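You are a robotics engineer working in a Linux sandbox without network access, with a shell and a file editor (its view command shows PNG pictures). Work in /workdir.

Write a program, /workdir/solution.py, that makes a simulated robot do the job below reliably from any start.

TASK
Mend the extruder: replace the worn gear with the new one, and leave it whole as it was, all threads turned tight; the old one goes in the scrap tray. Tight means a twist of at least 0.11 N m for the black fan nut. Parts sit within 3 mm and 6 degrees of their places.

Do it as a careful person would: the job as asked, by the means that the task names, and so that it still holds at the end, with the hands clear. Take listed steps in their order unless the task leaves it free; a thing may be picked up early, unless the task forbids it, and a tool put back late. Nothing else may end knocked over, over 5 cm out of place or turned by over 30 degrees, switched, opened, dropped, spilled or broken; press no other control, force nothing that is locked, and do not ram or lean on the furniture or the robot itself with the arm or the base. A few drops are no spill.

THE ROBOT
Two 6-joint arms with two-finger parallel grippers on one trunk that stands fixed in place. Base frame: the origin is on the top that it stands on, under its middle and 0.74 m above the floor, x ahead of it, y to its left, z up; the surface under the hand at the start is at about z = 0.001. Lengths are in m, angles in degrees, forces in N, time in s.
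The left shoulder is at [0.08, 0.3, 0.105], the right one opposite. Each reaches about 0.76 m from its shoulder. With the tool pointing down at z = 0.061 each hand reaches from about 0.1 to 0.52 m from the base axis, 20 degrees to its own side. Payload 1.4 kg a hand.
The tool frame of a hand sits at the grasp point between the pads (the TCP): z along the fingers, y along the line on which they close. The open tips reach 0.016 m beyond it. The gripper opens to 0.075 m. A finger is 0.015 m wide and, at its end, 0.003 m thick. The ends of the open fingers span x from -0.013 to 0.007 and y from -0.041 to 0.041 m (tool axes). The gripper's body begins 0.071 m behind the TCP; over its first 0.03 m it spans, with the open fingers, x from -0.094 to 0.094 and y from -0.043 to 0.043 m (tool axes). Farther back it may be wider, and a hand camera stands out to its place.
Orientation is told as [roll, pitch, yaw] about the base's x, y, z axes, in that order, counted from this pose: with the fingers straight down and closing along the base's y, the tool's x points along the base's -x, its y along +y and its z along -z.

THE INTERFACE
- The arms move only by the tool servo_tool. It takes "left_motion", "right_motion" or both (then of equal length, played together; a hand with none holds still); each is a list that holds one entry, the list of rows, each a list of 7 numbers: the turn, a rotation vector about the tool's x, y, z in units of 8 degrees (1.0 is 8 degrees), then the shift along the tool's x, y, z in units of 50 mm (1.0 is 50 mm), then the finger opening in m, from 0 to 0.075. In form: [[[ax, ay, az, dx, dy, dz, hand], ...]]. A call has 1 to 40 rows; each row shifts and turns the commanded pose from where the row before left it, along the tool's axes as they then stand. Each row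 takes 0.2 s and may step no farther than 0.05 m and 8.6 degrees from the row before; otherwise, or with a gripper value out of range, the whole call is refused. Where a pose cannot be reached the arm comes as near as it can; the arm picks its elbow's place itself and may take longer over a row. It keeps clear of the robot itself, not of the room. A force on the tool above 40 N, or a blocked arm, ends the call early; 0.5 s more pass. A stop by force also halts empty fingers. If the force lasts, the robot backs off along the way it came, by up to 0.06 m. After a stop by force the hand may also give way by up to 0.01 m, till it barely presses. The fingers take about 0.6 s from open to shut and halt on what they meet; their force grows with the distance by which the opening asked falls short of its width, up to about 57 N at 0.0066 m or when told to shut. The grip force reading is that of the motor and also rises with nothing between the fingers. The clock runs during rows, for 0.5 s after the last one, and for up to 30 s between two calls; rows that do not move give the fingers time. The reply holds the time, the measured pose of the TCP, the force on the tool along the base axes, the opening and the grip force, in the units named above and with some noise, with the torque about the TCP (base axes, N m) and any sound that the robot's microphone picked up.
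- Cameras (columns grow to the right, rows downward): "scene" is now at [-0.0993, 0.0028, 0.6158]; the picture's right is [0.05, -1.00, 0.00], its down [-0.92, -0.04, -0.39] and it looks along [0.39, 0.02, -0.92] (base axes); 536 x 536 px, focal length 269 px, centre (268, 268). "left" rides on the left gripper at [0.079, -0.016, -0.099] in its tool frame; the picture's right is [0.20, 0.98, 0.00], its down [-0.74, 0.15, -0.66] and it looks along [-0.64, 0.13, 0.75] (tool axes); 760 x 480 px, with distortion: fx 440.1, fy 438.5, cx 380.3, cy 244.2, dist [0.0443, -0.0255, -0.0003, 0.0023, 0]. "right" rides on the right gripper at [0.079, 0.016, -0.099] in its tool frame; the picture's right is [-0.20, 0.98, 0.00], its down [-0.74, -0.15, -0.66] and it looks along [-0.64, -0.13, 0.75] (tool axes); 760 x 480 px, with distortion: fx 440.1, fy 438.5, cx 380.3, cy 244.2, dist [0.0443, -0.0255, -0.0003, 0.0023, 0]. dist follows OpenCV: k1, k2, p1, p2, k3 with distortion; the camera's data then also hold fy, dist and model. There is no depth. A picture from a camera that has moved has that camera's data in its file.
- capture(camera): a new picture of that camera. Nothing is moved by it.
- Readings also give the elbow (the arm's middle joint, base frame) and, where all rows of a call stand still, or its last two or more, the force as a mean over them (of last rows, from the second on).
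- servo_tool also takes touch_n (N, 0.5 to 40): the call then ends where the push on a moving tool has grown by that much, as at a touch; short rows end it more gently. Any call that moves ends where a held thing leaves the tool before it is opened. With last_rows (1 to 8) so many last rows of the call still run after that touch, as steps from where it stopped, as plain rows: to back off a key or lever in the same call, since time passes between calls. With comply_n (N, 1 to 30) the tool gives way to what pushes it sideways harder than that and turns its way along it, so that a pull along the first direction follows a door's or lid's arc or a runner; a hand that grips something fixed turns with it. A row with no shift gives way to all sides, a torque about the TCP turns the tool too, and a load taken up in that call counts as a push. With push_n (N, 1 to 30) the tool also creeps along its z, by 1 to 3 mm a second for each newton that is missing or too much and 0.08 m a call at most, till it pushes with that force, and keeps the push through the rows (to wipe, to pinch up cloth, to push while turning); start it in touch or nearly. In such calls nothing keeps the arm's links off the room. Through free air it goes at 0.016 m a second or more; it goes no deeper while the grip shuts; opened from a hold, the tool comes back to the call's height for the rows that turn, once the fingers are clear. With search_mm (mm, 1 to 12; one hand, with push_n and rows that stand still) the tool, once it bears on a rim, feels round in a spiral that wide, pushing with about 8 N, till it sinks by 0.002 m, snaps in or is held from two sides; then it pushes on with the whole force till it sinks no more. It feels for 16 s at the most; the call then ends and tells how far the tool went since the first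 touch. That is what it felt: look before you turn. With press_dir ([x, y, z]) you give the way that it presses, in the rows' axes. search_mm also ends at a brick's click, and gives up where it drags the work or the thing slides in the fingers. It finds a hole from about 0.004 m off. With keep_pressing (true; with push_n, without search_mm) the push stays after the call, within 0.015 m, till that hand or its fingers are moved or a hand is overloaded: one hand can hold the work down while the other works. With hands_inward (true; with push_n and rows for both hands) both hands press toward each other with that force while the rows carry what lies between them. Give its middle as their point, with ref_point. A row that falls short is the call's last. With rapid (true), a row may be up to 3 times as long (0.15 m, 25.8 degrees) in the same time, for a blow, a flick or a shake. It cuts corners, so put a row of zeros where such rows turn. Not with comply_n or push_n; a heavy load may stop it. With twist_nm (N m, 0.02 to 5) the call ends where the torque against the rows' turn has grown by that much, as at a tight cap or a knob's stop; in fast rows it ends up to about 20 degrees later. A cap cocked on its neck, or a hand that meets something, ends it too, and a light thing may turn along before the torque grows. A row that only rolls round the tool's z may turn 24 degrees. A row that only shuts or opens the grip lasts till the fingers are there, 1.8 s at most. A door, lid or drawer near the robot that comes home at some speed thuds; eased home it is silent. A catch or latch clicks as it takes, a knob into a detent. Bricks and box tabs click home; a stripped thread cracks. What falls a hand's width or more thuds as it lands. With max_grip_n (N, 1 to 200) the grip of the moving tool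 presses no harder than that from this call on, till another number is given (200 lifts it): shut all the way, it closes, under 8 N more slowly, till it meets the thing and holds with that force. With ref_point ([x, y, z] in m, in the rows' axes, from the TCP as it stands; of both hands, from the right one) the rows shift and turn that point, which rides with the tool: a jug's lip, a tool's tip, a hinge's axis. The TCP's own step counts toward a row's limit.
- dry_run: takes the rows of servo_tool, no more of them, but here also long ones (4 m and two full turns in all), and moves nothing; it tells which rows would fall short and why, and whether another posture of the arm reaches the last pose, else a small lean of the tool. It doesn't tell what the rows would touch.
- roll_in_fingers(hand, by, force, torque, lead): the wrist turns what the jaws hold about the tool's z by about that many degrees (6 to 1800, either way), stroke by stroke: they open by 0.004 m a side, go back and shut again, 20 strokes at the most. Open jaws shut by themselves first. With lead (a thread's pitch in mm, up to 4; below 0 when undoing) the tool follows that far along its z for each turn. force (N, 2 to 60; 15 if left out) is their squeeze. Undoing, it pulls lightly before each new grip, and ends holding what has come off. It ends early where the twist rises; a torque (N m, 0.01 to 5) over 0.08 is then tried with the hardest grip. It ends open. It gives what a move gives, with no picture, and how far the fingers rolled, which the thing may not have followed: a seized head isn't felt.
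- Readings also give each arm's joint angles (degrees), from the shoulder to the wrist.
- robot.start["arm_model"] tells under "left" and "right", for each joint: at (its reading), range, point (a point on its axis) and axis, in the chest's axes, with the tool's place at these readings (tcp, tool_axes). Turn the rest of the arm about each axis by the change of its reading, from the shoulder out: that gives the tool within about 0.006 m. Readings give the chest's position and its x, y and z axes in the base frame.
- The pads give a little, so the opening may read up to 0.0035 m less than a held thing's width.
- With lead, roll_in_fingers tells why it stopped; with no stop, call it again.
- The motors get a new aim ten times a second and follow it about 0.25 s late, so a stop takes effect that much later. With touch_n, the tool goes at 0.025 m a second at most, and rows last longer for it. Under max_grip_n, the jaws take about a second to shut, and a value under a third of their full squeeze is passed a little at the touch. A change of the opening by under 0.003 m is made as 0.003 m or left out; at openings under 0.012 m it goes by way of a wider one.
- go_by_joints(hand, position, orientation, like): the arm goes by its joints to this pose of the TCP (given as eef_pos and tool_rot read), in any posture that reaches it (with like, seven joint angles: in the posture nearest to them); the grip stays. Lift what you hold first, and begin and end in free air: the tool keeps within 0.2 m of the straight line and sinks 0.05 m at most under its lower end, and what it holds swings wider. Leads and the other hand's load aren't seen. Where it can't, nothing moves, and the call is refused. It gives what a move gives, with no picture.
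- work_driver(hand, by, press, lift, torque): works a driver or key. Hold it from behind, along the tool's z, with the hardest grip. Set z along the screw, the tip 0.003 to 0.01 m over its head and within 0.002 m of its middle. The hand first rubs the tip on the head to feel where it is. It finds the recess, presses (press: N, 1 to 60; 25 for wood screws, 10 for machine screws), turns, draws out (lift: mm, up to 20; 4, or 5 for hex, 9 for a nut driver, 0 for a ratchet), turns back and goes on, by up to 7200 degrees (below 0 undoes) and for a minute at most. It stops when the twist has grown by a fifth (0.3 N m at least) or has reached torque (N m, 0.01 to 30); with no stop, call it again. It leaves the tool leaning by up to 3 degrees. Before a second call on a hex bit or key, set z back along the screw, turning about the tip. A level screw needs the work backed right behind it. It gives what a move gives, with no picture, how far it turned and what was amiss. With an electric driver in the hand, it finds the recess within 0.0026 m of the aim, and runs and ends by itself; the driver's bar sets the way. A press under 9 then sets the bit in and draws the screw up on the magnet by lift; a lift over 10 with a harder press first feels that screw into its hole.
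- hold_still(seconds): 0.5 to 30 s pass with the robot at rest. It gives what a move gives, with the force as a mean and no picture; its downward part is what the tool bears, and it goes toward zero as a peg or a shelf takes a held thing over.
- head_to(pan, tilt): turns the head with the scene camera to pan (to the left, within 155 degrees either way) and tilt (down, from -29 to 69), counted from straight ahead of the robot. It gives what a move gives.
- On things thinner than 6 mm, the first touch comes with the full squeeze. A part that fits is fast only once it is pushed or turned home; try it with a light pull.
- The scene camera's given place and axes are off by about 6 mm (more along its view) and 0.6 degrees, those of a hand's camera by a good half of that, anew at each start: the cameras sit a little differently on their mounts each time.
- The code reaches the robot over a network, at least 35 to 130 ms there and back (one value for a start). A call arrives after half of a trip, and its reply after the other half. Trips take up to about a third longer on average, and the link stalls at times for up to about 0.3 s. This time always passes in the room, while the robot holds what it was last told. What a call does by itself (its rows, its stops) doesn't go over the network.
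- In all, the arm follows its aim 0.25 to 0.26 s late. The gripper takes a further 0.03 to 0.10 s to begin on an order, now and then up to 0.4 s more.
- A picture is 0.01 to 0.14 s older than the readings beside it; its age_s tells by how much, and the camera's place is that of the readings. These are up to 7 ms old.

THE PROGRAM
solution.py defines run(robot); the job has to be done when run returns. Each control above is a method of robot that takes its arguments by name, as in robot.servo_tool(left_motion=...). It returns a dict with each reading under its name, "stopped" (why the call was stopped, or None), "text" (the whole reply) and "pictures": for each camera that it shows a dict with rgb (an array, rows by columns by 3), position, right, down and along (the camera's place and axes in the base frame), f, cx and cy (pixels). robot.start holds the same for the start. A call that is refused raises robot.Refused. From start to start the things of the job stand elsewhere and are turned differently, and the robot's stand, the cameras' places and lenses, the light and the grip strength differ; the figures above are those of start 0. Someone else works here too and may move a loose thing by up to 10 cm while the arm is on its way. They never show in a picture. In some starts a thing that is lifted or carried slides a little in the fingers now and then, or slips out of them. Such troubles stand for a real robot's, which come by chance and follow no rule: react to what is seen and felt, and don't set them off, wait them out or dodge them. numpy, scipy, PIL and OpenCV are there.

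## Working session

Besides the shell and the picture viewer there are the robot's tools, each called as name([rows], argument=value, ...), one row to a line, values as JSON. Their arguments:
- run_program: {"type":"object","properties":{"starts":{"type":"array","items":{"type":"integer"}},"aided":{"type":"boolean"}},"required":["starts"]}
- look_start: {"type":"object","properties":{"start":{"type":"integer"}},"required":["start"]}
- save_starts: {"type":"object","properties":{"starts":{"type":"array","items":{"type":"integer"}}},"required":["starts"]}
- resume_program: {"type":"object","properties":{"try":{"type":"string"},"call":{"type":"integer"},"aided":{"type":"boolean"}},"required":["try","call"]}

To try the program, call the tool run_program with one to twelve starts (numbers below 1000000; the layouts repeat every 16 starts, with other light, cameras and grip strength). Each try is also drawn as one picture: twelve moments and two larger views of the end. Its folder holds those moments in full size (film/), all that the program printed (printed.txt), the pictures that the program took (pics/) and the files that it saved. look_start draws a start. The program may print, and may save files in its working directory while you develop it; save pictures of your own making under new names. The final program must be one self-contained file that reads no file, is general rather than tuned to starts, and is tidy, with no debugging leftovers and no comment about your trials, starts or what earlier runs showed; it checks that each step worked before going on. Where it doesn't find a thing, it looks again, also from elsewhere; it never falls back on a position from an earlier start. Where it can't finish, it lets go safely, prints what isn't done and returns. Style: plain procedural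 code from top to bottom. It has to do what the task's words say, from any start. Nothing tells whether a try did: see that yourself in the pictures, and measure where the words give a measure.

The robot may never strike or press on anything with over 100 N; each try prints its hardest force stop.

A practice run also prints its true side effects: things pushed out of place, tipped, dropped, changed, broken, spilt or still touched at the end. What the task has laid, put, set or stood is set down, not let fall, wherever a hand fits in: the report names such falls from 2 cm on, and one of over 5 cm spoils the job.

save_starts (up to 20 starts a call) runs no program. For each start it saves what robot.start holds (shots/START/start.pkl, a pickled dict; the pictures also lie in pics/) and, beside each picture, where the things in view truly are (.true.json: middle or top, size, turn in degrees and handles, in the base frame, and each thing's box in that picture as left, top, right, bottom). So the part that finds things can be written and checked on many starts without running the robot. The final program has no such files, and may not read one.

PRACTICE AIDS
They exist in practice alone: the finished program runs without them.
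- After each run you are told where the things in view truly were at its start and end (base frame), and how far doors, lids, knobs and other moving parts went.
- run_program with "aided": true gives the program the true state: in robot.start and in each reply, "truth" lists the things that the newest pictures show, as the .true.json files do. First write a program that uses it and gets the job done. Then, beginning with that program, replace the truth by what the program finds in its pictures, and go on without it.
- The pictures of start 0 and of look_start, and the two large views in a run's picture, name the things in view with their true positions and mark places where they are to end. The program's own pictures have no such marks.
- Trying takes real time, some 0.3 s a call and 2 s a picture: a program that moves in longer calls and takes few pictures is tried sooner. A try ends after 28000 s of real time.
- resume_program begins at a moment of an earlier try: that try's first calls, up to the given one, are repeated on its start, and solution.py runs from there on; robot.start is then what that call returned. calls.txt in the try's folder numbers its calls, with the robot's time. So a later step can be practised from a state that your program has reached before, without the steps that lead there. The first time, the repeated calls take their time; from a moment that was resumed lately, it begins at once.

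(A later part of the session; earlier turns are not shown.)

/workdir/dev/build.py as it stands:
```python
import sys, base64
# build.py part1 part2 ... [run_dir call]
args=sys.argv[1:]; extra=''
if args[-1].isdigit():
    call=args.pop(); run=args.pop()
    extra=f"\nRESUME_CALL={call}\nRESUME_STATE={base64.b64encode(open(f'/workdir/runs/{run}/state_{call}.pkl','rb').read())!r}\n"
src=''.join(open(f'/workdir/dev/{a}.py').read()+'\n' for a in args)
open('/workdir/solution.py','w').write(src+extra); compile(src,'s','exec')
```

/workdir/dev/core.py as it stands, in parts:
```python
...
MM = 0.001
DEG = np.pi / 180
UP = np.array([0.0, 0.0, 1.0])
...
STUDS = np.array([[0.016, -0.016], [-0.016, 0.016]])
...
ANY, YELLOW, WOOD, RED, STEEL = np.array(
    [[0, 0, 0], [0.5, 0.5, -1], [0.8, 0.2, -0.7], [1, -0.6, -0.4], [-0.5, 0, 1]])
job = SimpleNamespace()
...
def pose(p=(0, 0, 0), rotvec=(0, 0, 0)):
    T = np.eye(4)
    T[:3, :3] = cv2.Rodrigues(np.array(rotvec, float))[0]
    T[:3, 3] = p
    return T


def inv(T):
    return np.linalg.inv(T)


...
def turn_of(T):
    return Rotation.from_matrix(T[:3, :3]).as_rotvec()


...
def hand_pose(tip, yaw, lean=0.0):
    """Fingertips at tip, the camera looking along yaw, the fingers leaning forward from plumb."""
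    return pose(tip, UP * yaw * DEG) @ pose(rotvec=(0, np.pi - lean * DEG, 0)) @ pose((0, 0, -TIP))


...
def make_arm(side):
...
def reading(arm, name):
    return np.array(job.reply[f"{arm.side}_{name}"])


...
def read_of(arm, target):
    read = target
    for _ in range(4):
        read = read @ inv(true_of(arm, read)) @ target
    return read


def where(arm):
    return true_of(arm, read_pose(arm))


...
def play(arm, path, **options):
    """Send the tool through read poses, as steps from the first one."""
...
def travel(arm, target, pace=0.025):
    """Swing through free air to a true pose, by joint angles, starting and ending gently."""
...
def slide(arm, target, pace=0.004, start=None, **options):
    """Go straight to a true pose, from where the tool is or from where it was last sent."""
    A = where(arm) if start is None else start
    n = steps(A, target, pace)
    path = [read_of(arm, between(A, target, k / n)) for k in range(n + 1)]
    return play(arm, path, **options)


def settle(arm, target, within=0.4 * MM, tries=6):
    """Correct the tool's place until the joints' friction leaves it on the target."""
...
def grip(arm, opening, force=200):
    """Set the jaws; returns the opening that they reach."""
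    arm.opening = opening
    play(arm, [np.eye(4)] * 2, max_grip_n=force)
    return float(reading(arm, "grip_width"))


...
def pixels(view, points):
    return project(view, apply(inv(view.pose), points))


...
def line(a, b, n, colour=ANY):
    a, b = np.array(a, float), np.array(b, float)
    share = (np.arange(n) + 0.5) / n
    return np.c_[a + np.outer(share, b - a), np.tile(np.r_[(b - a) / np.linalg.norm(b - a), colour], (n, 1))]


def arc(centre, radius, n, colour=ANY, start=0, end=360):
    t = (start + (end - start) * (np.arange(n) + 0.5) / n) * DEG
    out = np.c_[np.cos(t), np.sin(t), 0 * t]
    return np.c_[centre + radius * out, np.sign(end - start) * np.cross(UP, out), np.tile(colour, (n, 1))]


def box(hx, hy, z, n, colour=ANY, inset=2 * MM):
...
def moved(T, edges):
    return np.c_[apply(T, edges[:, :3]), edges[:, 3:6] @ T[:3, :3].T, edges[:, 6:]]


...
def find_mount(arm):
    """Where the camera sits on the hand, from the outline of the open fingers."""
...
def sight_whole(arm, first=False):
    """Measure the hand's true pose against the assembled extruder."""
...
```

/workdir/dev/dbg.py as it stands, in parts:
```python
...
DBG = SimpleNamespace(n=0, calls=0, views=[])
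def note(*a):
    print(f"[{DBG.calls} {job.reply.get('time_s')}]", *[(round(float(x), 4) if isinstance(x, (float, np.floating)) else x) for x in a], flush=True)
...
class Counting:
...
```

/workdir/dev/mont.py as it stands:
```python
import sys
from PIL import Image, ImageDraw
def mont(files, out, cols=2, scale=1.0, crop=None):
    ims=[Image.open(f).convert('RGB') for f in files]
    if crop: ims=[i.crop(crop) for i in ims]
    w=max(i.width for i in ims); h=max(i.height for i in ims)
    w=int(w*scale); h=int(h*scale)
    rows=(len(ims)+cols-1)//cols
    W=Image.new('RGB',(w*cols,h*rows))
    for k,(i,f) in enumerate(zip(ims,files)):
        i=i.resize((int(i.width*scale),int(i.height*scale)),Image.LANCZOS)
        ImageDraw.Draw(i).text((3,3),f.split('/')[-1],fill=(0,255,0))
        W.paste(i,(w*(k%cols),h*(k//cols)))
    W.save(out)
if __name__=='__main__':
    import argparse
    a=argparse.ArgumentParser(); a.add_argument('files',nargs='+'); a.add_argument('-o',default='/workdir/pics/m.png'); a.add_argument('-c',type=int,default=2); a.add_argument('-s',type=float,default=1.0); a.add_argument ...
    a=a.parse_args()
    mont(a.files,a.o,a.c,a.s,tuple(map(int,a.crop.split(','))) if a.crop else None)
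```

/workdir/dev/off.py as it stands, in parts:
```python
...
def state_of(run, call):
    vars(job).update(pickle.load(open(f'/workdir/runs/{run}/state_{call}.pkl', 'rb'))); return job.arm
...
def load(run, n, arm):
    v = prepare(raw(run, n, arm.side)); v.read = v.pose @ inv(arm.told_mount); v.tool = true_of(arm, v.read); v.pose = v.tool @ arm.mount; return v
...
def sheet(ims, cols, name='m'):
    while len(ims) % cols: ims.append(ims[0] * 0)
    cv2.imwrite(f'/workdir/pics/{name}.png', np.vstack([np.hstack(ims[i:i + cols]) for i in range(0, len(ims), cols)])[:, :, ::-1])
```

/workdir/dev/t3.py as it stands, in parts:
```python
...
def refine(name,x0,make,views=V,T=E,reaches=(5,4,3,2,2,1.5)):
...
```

```bash
cd /workdir; grep -i -c 'sound\|crack\|click' runs/008_start3/printed.txt
cat > dev/e8.py <<'E'
def nut_pose(c, z, yaw, lean):
    return hand_pose(c + UP * z, yaw, lean) @ pose((0, 0, 0.004))

def stroke(arm, c, z0, z1, y0, y1, lean, step=8, **o):
    n = int(np.ceil(abs(y1 - y0) / step))
    return play(arm, [read_of(arm, nut_pose(c, z0 + (z1 - z0) * s, y0 + (y1 - y0) * s, lean)) for s in np.linspace(0, 1, n + 1)], **o)

def yaw_of(k, arm):
    job.robot.capture(camera='left')
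    n = [t for t in DBG.truth if 'nut' in t['name'] and (t['centre'][0] < job.extruder[0, 3]) == bool(k)]
    return n[0]['yaw'] if n else None

def run(robot):
    job.robot = Counting(robot); job.reply = robot.start
    g = [t for t in robot.start['truth'] if t['name'] == 'fan guard'][0]['centre']
    job.extruder = pose((g[0], g[1] - 0.0005, 0))
    arm = job.arm = make_arm('left')
    E = job.extruder[:3, 3]
    travel(arm, hand_pose((0.37, 0.27, 0.16), -10, 15))
    travel(arm, hand_pose(E + (0, 0, 0.16), -30, 25))
    note('mount', find_mount(arm), (arm.mount - arm.told_mount)[:3, 3] / MM, turn_of(arm.mount @ inv(arm.told_mount)) / DEG)
    for k, (d, yaw, lean) in enumerate([((-0.01, 0, 0.15), -45, 15), ((0, 0, 0.145), 15, 12), ((0, 0, 0.145), -110, 12), ((-0.03, 0.02, 0.14), -40, 5), ((0.01, -0.01, 0.14), -50, 16)]):
        travel(arm, hand_pose(E + d, yaw, lean))
        sight_whole(arm, k == 0)
    z = 0.1205
    for k, lean, force in ((1, 0, 30), (0, 8, 200)):
        c = E + np.r_[STUDS[k], 0]; y = -10
        grip(arm, 0.026)
        T = nut_pose(c, 0.138, y, lean); travel(arm, T); sight_whole(arm); settle(arm, T)
        T = nut_pose(c, z, y, lean); slide(arm, T); settle(arm, T)
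        grip(arm, 0.0, force)
        for d in [6] * 7 + [-6] * 23 + [6] * 5:
            stroke(arm, c, z, z, y, y + d, lean, 3); y += d
            job.reply = job.robot.hold_still(seconds=1.0)
            T = where(arm); F, M = reading(arm, 'ft_force'), reading(arm, 'moment')
            q6 = -(M + np.cross(T[:3, 0] * 0.043, F)) @ T[:3, 2]
            print(k, 'cmd', y, 'tool %.1f' % np.degrees(np.arctan2(-T[1, 0], -T[0, 0])), 'nut', yaw_of(k, arm), 'F', F, 'M', M, 'roll %.3f' % q6, 'g', job.reply['left_grip_width'], job.reply['left_finger_force'], *[l for l in job.reply['text'].split('\n') if 'sound' in l])
        grip(arm, 0.026); slide(arm, nut_pose(c, 0.14, y, lean))
E
python dev/build.py core dbg e8
```

```text
0
```

run_program(starts=[6], aided=true)

```text
start 6: the program ran to its end; ended at 243 s after 254 calls; force stops 0; side effects: none; picture: runs/009_start6/film.png
truly, at the start (base frame, m): new gear middle [0.231, 0.109, 0.009], turned 110.0 degrees; heat sink middle [0.305, 0.118, 0.091], turned -90.0 degrees; cooling fan middle [0.305, 0.118, 0.102], turned -90.0 degrees; fan guard middle [0.305, 0.118, 0.11], turned -90.0 degrees; black fan nut middle [0.321, 0.101, 0.119], turned -90.0 degrees; black fan nut middle [0.289, 0.134, 0.119], turned -90.0 degrees; scrap tray top [0.222, -0.064, 0.006], turned 54.0 degrees; stepper driver middle [0.37, -0.242, 0.014], turned -90.0 degrees; stepper driver middle [0.43, -0.242, 0.014], turned -90.0 degrees; plug-in relay middle [0.305, -0.243, 0.017], turned -90.0 degrees; stepper driver middle [0.37, -0.187, 0.014], turned -90.0 degrees; stepper driver middle [0.43, -0.187, 0.014], turned -90.0 degrees; plug-in relay middle [0.305, -0.188, 0.017], turned -90.0 degrees; processor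 module middle [0.22, -0.327, 0.009], turned -90.0 degrees; leaflet middle [0.619, -0.402, 0.133], turned -90.0 degrees; leaflet middle [0.598, 0.091, 0.133], turned -91.0 degrees
truly, at the end (base frame, m): new gear middle [0.231, 0.109, 0.009], turned 110.0 degrees; extruder cover middle [0.305, 0.117, 0.082], turned -90.0 degrees; heat sink middle [0.305, 0.117, 0.091], turned -90.0 degrees; cooling fan middle [0.305, 0.117, 0.102], turned -90.0 degrees; fan guard middle [0.305, 0.117, 0.11], turned -90.0 degrees; black fan nut middle [0.321, 0.101, 0.119], turned -148.0 degrees; black fan nut middle [0.289, 0.134, 0.119], turned -138.0 degrees; scrap tray top [0.222, -0.064, 0.006], turned 54.0 degrees; stepper driver middle [0.37, -0.242, 0.014], turned -90.0 degrees; stepper driver middle [0.43, -0.242, 0.014], turned -90.0 degrees; plug-in relay middle [0.305, -0.243, 0.017], turned -90.0 degrees; stepper driver middle [0.37, -0.187, 0.014], turned -90.0 degrees; stepper driver middle [0.43, -0.187, 0.014], turned -90.0 degrees; plug-in relay middle [0.305, -0.188, 0.017], turned -90.0 degrees; processor module middle [0.22, -0.327, 0.009], turned -90.0 degrees; leaflet middle [0.619, -0.402, 0.133], turned -90.0 degrees
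.0 F [ 0.  -0.3  0.3] M [ 0.04  0.25 -0.01] roll -0.011 g 0.0153 58.2
0 cmd 8 tool 8.1 nut -69.0 F [ 1.4 -1.8  1.4] M [ 0.14 -0.05  0.01] roll 0.077 g 0.0153 58.3
0 cmd 2 tool 2.5 nut -74.0 F [ 0.6 -1.5  1.2] M [ 0.   -0.11  0.02] roll 0.086 g 0.0153 57.9
0 cmd -4 tool -3.7 nut -79.0 F [ 1.9 -0.8 -0.8] M [0.   0.07 0.  ] roll 0.030 g 0.0153 57.9
0 cmd -10 tool -9.5 nut -84.0 F [-0.6 -0.5 -0.2] M [0.1  0.19 0.01] roll 0.027 g 0.015 57.7
0 cmd -16 tool -15.7 nut -89.0 F [ 3.6 -1.1  0.7] M [ 0.03  0.24 -0.01] roll -0.001 g 0.015 58.3
0 cmd -22 tool -21.7 nut -93.0 F [-1.7  0.9 -0.1] M [-0.06 -0.17  0.  ] roll -0.010 g 0.015 57.8
0 cmd -28 tool -27.5 nut -97.0 F [-1.1  0.8  0.2] M [ 0.   -0.16  0.  ] roll -0.019 g 0.0147 57.9
0 cmd -34 tool -33.4 nut -102.0 F [-1.9  1.9  0.3] M [-0.13  0.12  0.06] roll 0.061 g 0.0147 58.2
0 cmd -40 tool -39.2 nut -107.0 F [-0.9 -0.2 -0.2] M [-0.08  0.02  0.04] roll 0.081 g 0.0147 57.3
0 cmd -46 tool -45.1 nut -113.0 F [ 1.  -0.9  2.3] M [0.02 0.06 0.08] roll 0.081 g 0.0147 57.9
0 cmd -52 tool -50.7 nut -118.0 F [-0.4 -0.9 -0.2] M [-0.02  0.05  0.07] roll 0.114 g 0.0147 57.6
0 cmd -58 tool -56.6 nut -124.0 F [ 0.9 -0.7  1.6] M [-0.01  0.08  0.07] roll 0.064 g 0.0147 57.8
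0 cmd -64 tool -62.8 nut -130.0 F [ 0.8 -1.4  1.6] M [ 0.02 -0.01  0.12] roll 0.114 g 0.0147 58.3
0 cmd -70 tool -68.8 nut -135.0 F [-2.4  0.   0.2] M [-0.08 -0.04  0.15] roll 0.243 g 0.0147 58.3
0 cmd -76 tool -74.4 nut -141.0 F [ 0.5 -1.3  1.6] M [ 0.01 -0.03  0.19] roll 0.178 g 0.0147 58.0
0 cmd -82 tool -80.5 nut -146.0 F [-1.2 -1.8 -0.8] M [ 0.01 -0.11  0.22] roll 0.265 g 0.0147 58.2
0 cmd -88 tool -86.3 nut -152.0 F [ 1.  -1.9 -0.1] M [-0.03 -0.04  0.23] roll 0.184 g 0.0147 57.8
0 cmd -94 tool -92.0 nut -158.0 F [ 0.  -1.8  1.1] M [-0.01 -0.1   0.22] roll 0.200 g 0.0147 57.7
0 cmd -100 tool -98.1 nut -163.0 F [-2.  -0.1  0.8] M [-0.1  -0.07  0.25] roll 0.319 g 0.0147 58.3
0 cmd -106 tool -104.0 nut -168.0 F [-2.  -0.6 -0.6] M [ 0.05 -0.01  0.3 ] roll 0.374 g 0.0147 58.3
0 cmd -100 tool -100.9 nut -168.0 F [0.3 0.5 0.1] M [ 0.01  0.08 -0.01] roll -0.007 g 0.0147 58.1
0 cmd -94 tool -95.7 nut -165.0 F [ 1.7 -0.9  1.4] M [-0.01  0.09 -0.19] roll -0.252 g 0.0147 58.2
0 cmd -88 tool -90.2 nut -160.0 F [ 0.1  1.  -0.6] M [ 0.    0.13 -0.2 ] roll -0.184 g 0.0147 58.2
0 cmd -82 tool -83.8 nut -154.0 F [-1.6  1.6 -0.5] M [-0.07  0.09 -0.18] roll -0.104 g 0.0147 58.1
0 cmd -76 tool -77.6 nut -148.0 F [ 0.8  0.  -0.4] M [-0.03  0.17 -0.16] roll -0.168 g 0.0147 57.8
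```

```bash
cd /workdir; sed -e 's/F \[[^]]*\] M \[ *[^ ]* *[^ ]* */Mz [/' runs/009_start6/printed.txt | head -54 | cut -c1-100
```

```text
[4 5.7] mount 0.9338 [ 2.5  -2.09 -0.91] [ 0.3  -0.05 -0.1 ]
[6 7.5] sight 0.8675 [-1.16  4.55 -1.28] [1.42 0.46 0.92]
[8 11.3] sight 0.9032 [-0.47 -1.73  0.3 ] [-0.33 -0.01 -0.23]
[10 17.8] sight 0.9818 [-2.5  -0.51 -0.  ] [ 0.61 -0.24  0.15]
[12 21.9] sight 0.8762 [ 0.2  -0.47 -0.14] [-0.12  0.31 -0.13]
[14 23.7] sight 0.92 [ 0.01 -0.29 -0.17] [ 0.09 -0.   -0.04]
[17 27.8] sight 0.9243 [ 1.18  0.19 -0.19] [-0.33  0.04  0.18]
1 cmd -4 tool -4.4 nut -84.0 Mz [-0.04] roll 0.021 g 0.0156 28.2
1 cmd 2 tool 1.2 nut -79.0 Mz [-0.07] roll -0.081 g 0.0156 27.8
1 cmd 8 tool 7.1 nut -73.0 Mz [-0.05] roll -0.020 g 0.0156 28.2
1 cmd 14 tool 13.4 nut -66.0 Mz [0.02] roll 0.076 g 0.0156 28.1
1 cmd 20 tool 19.6 nut -60.0 Mz [-0.01] roll 0.037 g 0.0156 28.1
1 cmd 26 tool 25.4 nut -54.0 Mz [-0.05] roll 0.028 g 0.0156 27.9
1 cmd 32 tool 31.3 nut -47.0 Mz [0.  ] roll 0.041 g 0.0156 27.6
1 cmd 26 tool 26.4 nut -50.0 Mz [0.  ] roll -0.035 g 0.0156 27.2
1 cmd 20 tool 20.5 nut -54.0 Mz [0.03] roll 0.037 g 0.0153 26.6
1 cmd 14 tool 14.4 nut -55.0 Mz [-0.02] roll -0.051 g 0.015 28.0
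1 cmd 8 tool 8.3 nut -60.0 Mz [-0.01] roll 0.022 g 0.015 27.4
1 cmd 2 tool 2.4 nut -65.0 Mz [0.03] roll 0.003 g 0.015 27.3
1 cmd -4 tool -3.2 nut -71.0 Mz [0.04] roll 0.078 g 0.015 27.4
1 cmd -10 tool -9.4 nut -77.0 Mz [0.03] roll 0.008 g 0.015 27.3
1 cmd -16 tool -15.3 nut -82.0 Mz [0.06] roll 0.006 g 0.015 27.8
1 cmd -22 tool -21.4 nut -88.0 Mz [0.06] roll 0.026 g 0.015 27.5
1 cmd -28 tool -27.2 nut -93.0 Mz [0.05] roll 0.026 g 0.015 27.8
1 cmd -34 tool -33.1 nut -99.0 Mz [0.04] roll 0.052 g 0.015 28.0
1 cmd -40 tool -38.9 nut -104.0 Mz [0.06] roll 0.092 g 0.015 27.5
1 cmd -46 tool -45.2 nut -110.0 Mz [0.06] roll 0.085 g 0.015 27.5
1 cmd -52 tool -50.6 nut -115.0 Mz [0.1 ] roll 0.104 g 0.015 27.4
1 cmd -58 tool -56.9 nut -121.0 Mz [0.11] roll 0.182 g 0.015 28.4
1 cmd -64 tool -62.6 nut -126.0 Mz [0.1 ] roll 0.153 g 0.015 28.4
1 cmd -70 tool -68.5 nut -131.0 Mz [0.17] roll 0.213 g 0.015 28.5
1 cmd -76 tool -74.5 nut -136.0 Mz [0.17] roll 0.219 g 0.0153 28.8
1 cmd -82 tool -80.7 nut -139.0 Mz [0.12] roll 0.191 g 0.0153 30.7
1 cmd -88 tool -86.6 nut -140.0 Mz [0.14] roll 0.183 g 0.0156 31.9
1 cmd -94 tool -92.6 nut -141.0 Mz [0.11] roll 0.039 g 0.0159 33.1
1 cmd -100 tool -98.9 nut -141.0 Mz [0.1 ] roll 0.027 g 0.0159 33.3
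1 cmd -106 tool -105.3 nut -141.0 Mz [0.03] roll 0.031 g 0.0156 31.8
1 cmd -100 tool -101.4 nut -140.0 Mz [-0.11] roll -0.127 g 0.0159 32.5
1 cmd -94 tool -95.2 nut -139.0 Mz [-0.08] roll -0.115 g 0.0159 33.3
1 cmd -88 tool -88.9 nut -139.0 Mz [-0.04] roll -0.065 g 0.0159 32.8
1 cmd -82 tool -82.8 nut -138.0 Mz [-0.03] roll -0.092 g 0.0156 31.7
1 cmd -76 tool -76.4 nut -138.0 Mz [0.04] roll 0.023 g 0.0153 28.9
[133 133.6] sight 0.9724 [-0.03  0.42 -0.2 ] [0.01 0.13 0.03]
0 cmd -4 tool -5.0 nut -85.0 Mz [-0.08] roll -0.095 g 0.0156 58.1
0 cmd 2 tool 1.1 nut -79.0 Mz [-0.02] roll -0.009 g 0.0156 57.8
0 cmd 8 tool 7.1 nut -73.0 Mz [-0.03] roll -0.041 g 0.0153 57.3
0 cmd 14 tool 13.1 nut -67.0 Mz [-0.03] roll -0.043 g 0.0153 57.9
0 cmd 20 tool 19.1 nut -60.0 Mz [-0.04] roll -0.105 g 0.0153 57.9
0 cmd 26 tool 25.3 nut -54.0 Mz [-0.06] roll -0.105 g 0.0153 57.5
0 cmd 32 tool 31.3 nut -47.0 Mz [-0.01] roll -0.055 g 0.0153 57.4
0 cmd 26 tool 26.2 nut -52.0 Mz [-0.02] roll -0.078 g 0.0153 58.1
0 cmd 20 tool 20.3 nut -57.0 Mz [0.02] roll -0.010 g 0.0153 58.6
0 cmd 14 tool 14.3 nut -63.0 Mz [-0.01] roll -0.011 g 0.0153 58.2
0 cmd 8 tool 8.1 nut -69.0 Mz [0.01] roll 0.077 g 0.0153 58.3
```

```bash
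cd /workdir/dev
cat > t5.py <<'E'
from off import *
def ortho(v,c,z,half=.026,n=420,yaw=0):
    s=np.linspace(-half,half,n); X,Y=np.meshgrid(s,-s)
    P=np.stack([c[0]+X,c[1]+Y,0*X+z],-1)
    im=cv2.remap(v.rgb,pixels(v,P).astype(np.float32),None,cv2.INTER_CUBIC)
    im=(255*(im/255.)**.7).astype(np.uint8)
    for k in np.arange(-25,26,5):
        p=int(round((k*MM+half)/(2*half)*(n-1)))
        if 0<=p<n: im[p,:6]=im[:6,p]=im[p,-6:]=im[-6:,p]=(0,255,0)
    return im
R='006_start7'; arm=state_of(R,197); E=job.extruder[:3,3]
ims=[ortho(load(R,135,arm),E,.107),ortho(load(R,139,arm),E,.107),ortho(load(R,159,arm),E,.097),ortho(load(R,167,arm),E,.097),ortho(load(R,167,arm),E,.089),ortho(load(R,191,arm),E,.086),
 ortho(load(R,152,arm),E+(.001,.2095,0),.012),ortho(load(R,180,arm),E+(.081,.1295,0),.013),ortho(load(R,180,arm),E+(.081,.1295,0),.005),ortho(load(R,62,arm),E+(-.068,.1205,0),.014,.013)]
R='007_start7'; arm=state_of(R,283)
ims+=[ortho(load(R,249,arm),E+(-.069,.2,0),.010,.013),ortho(load(R,304,arm),(.142,.067),.014,.013)]
sheet(ims,4)
E
python t5.py
```

```text
(no output)
```

View /workdir/pics/m.png

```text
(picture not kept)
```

```bash
cd /workdir/dev; cat > t6.py <<'E'
from t3 import *
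import t3
def based(n):
    v=load('006_start7',n,arm); return v
def sq(c,h,z,n=10,col=ANY): return moved(pose((c[0],c[1],0)),box(h,h,z,n,col))
def holes(c,z,r,col=ANY,which=(0,1,2,3)): return np.vstack([arc((c[0]+a,c[1]+b,z),r,10,col) for k,(a,b) in enumerate(((-.016,-.016),(.016,.016),(-.016,.016),(.016,-.016))) if k in which])
W=np.ones(3)
# per view, free x,y,z with the size pinned by the hole pitch
for n,c in ((135,(0,0,107)),(139,(0,0,107)),(152,(1,210,12))):
    refine(f'fan {n} x y z half hole ap label',(*c,20.5,2.5,17.2,7.7),lambda x,e:np.vstack([sq(x,x[3],x[2]),holes(x,x[2],x[4]),arc(x[:3],x[5],30),arc(x[:3],x[6],24,W)]),[based(n)])
for n,c in ((185,(0,0,86)),(191,(0,0,86)),(204,(82,210,10)),(195,(0,0,155))):
    refine(f'cover {n} x y z half hole mid',(*c,21,2.5,3.1),lambda x,e:np.vstack([sq(x,x[3],x[2]),holes(x,x[2],x[4]),arc(x[:3],x[5],12)]),[based(n)])
def fins(x,e):
    out=[]
    for y in [k*x[3] for k in range(-3,4)]+[x[5],-x[5]]:
        out+=[line((x[0]-.015,x[1]+y-x[4],x[2]),(x[0]+.019,x[1]+y-x[4],x[2]),8,W),line((x[0]+.019,x[1]+y+x[4],x[2]),(x[0]-.015,x[1]+y+x[4],x[2]),8,W),line((x[0]+.0205,x[1]+y-.0003,x[2]),(x[0]+.0205,x[1]+y+.0003,x[2]),2,W)]
    return np.vstack(out+[holes(x,x[6],x[7],which=(0,2))])
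for n,c in ((159,(0,0,97)),(167,(0,0,97)),(180,(81,130,13))):
    refine(f'sink {n} x y z pitch half wall basez hole',(*c,3.45,.8,19.9,c[2]-7,2.5),fins,[based(n)],reaches=(3,3,2,2,1.5))
refine('gear r bore',(-163+4,-100.5-5,14,8.65,2.8),lambda x,e:np.vstack([arc((x[0],x[1],.014),x[3],30),arc((x[0],x[1],.014),x[4],12)]),[load('007_start7',304,state_of('007_start7',283))],reaches=(8,6,5,3,2,2))
E
python t6.py; cd ..; P=runs/006_start7/pics; python dev/mont.py $P/051_left.png $P/053_left.png $P/056_left.png $P/062_left.png $P/088_left.png $P/090_left.png runs/008_start3/pics/$(ls runs/008_start3/pics | grep png | sed -n 15p) runs/008_start3/pics/$(ls runs/008_start3/pics | grep png | sed -n 16p) -c 4 -s 3 --crop 310,100,450,240
```

```text
fan 135 x y z half hole ap label [  0.01  -0.23 106.82  20.39   2.55  17.43   7.57] share 0.78
fan 139 x y z half hole ap label [ -0.26  -0.07 107.46  20.42   2.42  17.31   7.55] share 0.72
fan 152 x y z half hole ap label [ -0.31 209.68  11.6   20.46   2.47  17.4    7.58] share 0.81
cover 185 x y z half hole mid [ 0.59  0.39 86.21 20.95  2.68  3.19] share 0.86
cover 191 x y z half hole mid [-0.73 -1.03 86.35 20.82  2.59  3.15] share 0.8
cover 204 x y z half hole mid [ 80.13 210.26   9.3   21.02   2.5    3.19] share 0.95
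cover 195 x y z half hole mid [ -1.58   0.21 156.98  20.56   2.37   3.74] share 0.67
sink 159 x y z pitch half wall basez hole [ 0.32  0.23 97.46  3.47  0.77 19.97 89.23  2.71] share 0.91
sink 167 x y z pitch half wall basez hole [-0.19 -0.45 97.06  3.47  0.76 20.11 88.95  2.7 ] share 0.82
sink 180 x y z pitch half wall basez hole [ 79.02 129.06  13.36   3.44   0.73  19.88   6.87   3.14] share 0.86
gear r bore [-160.41 -105.27   14.      8.65    2.79] share 1.0
```

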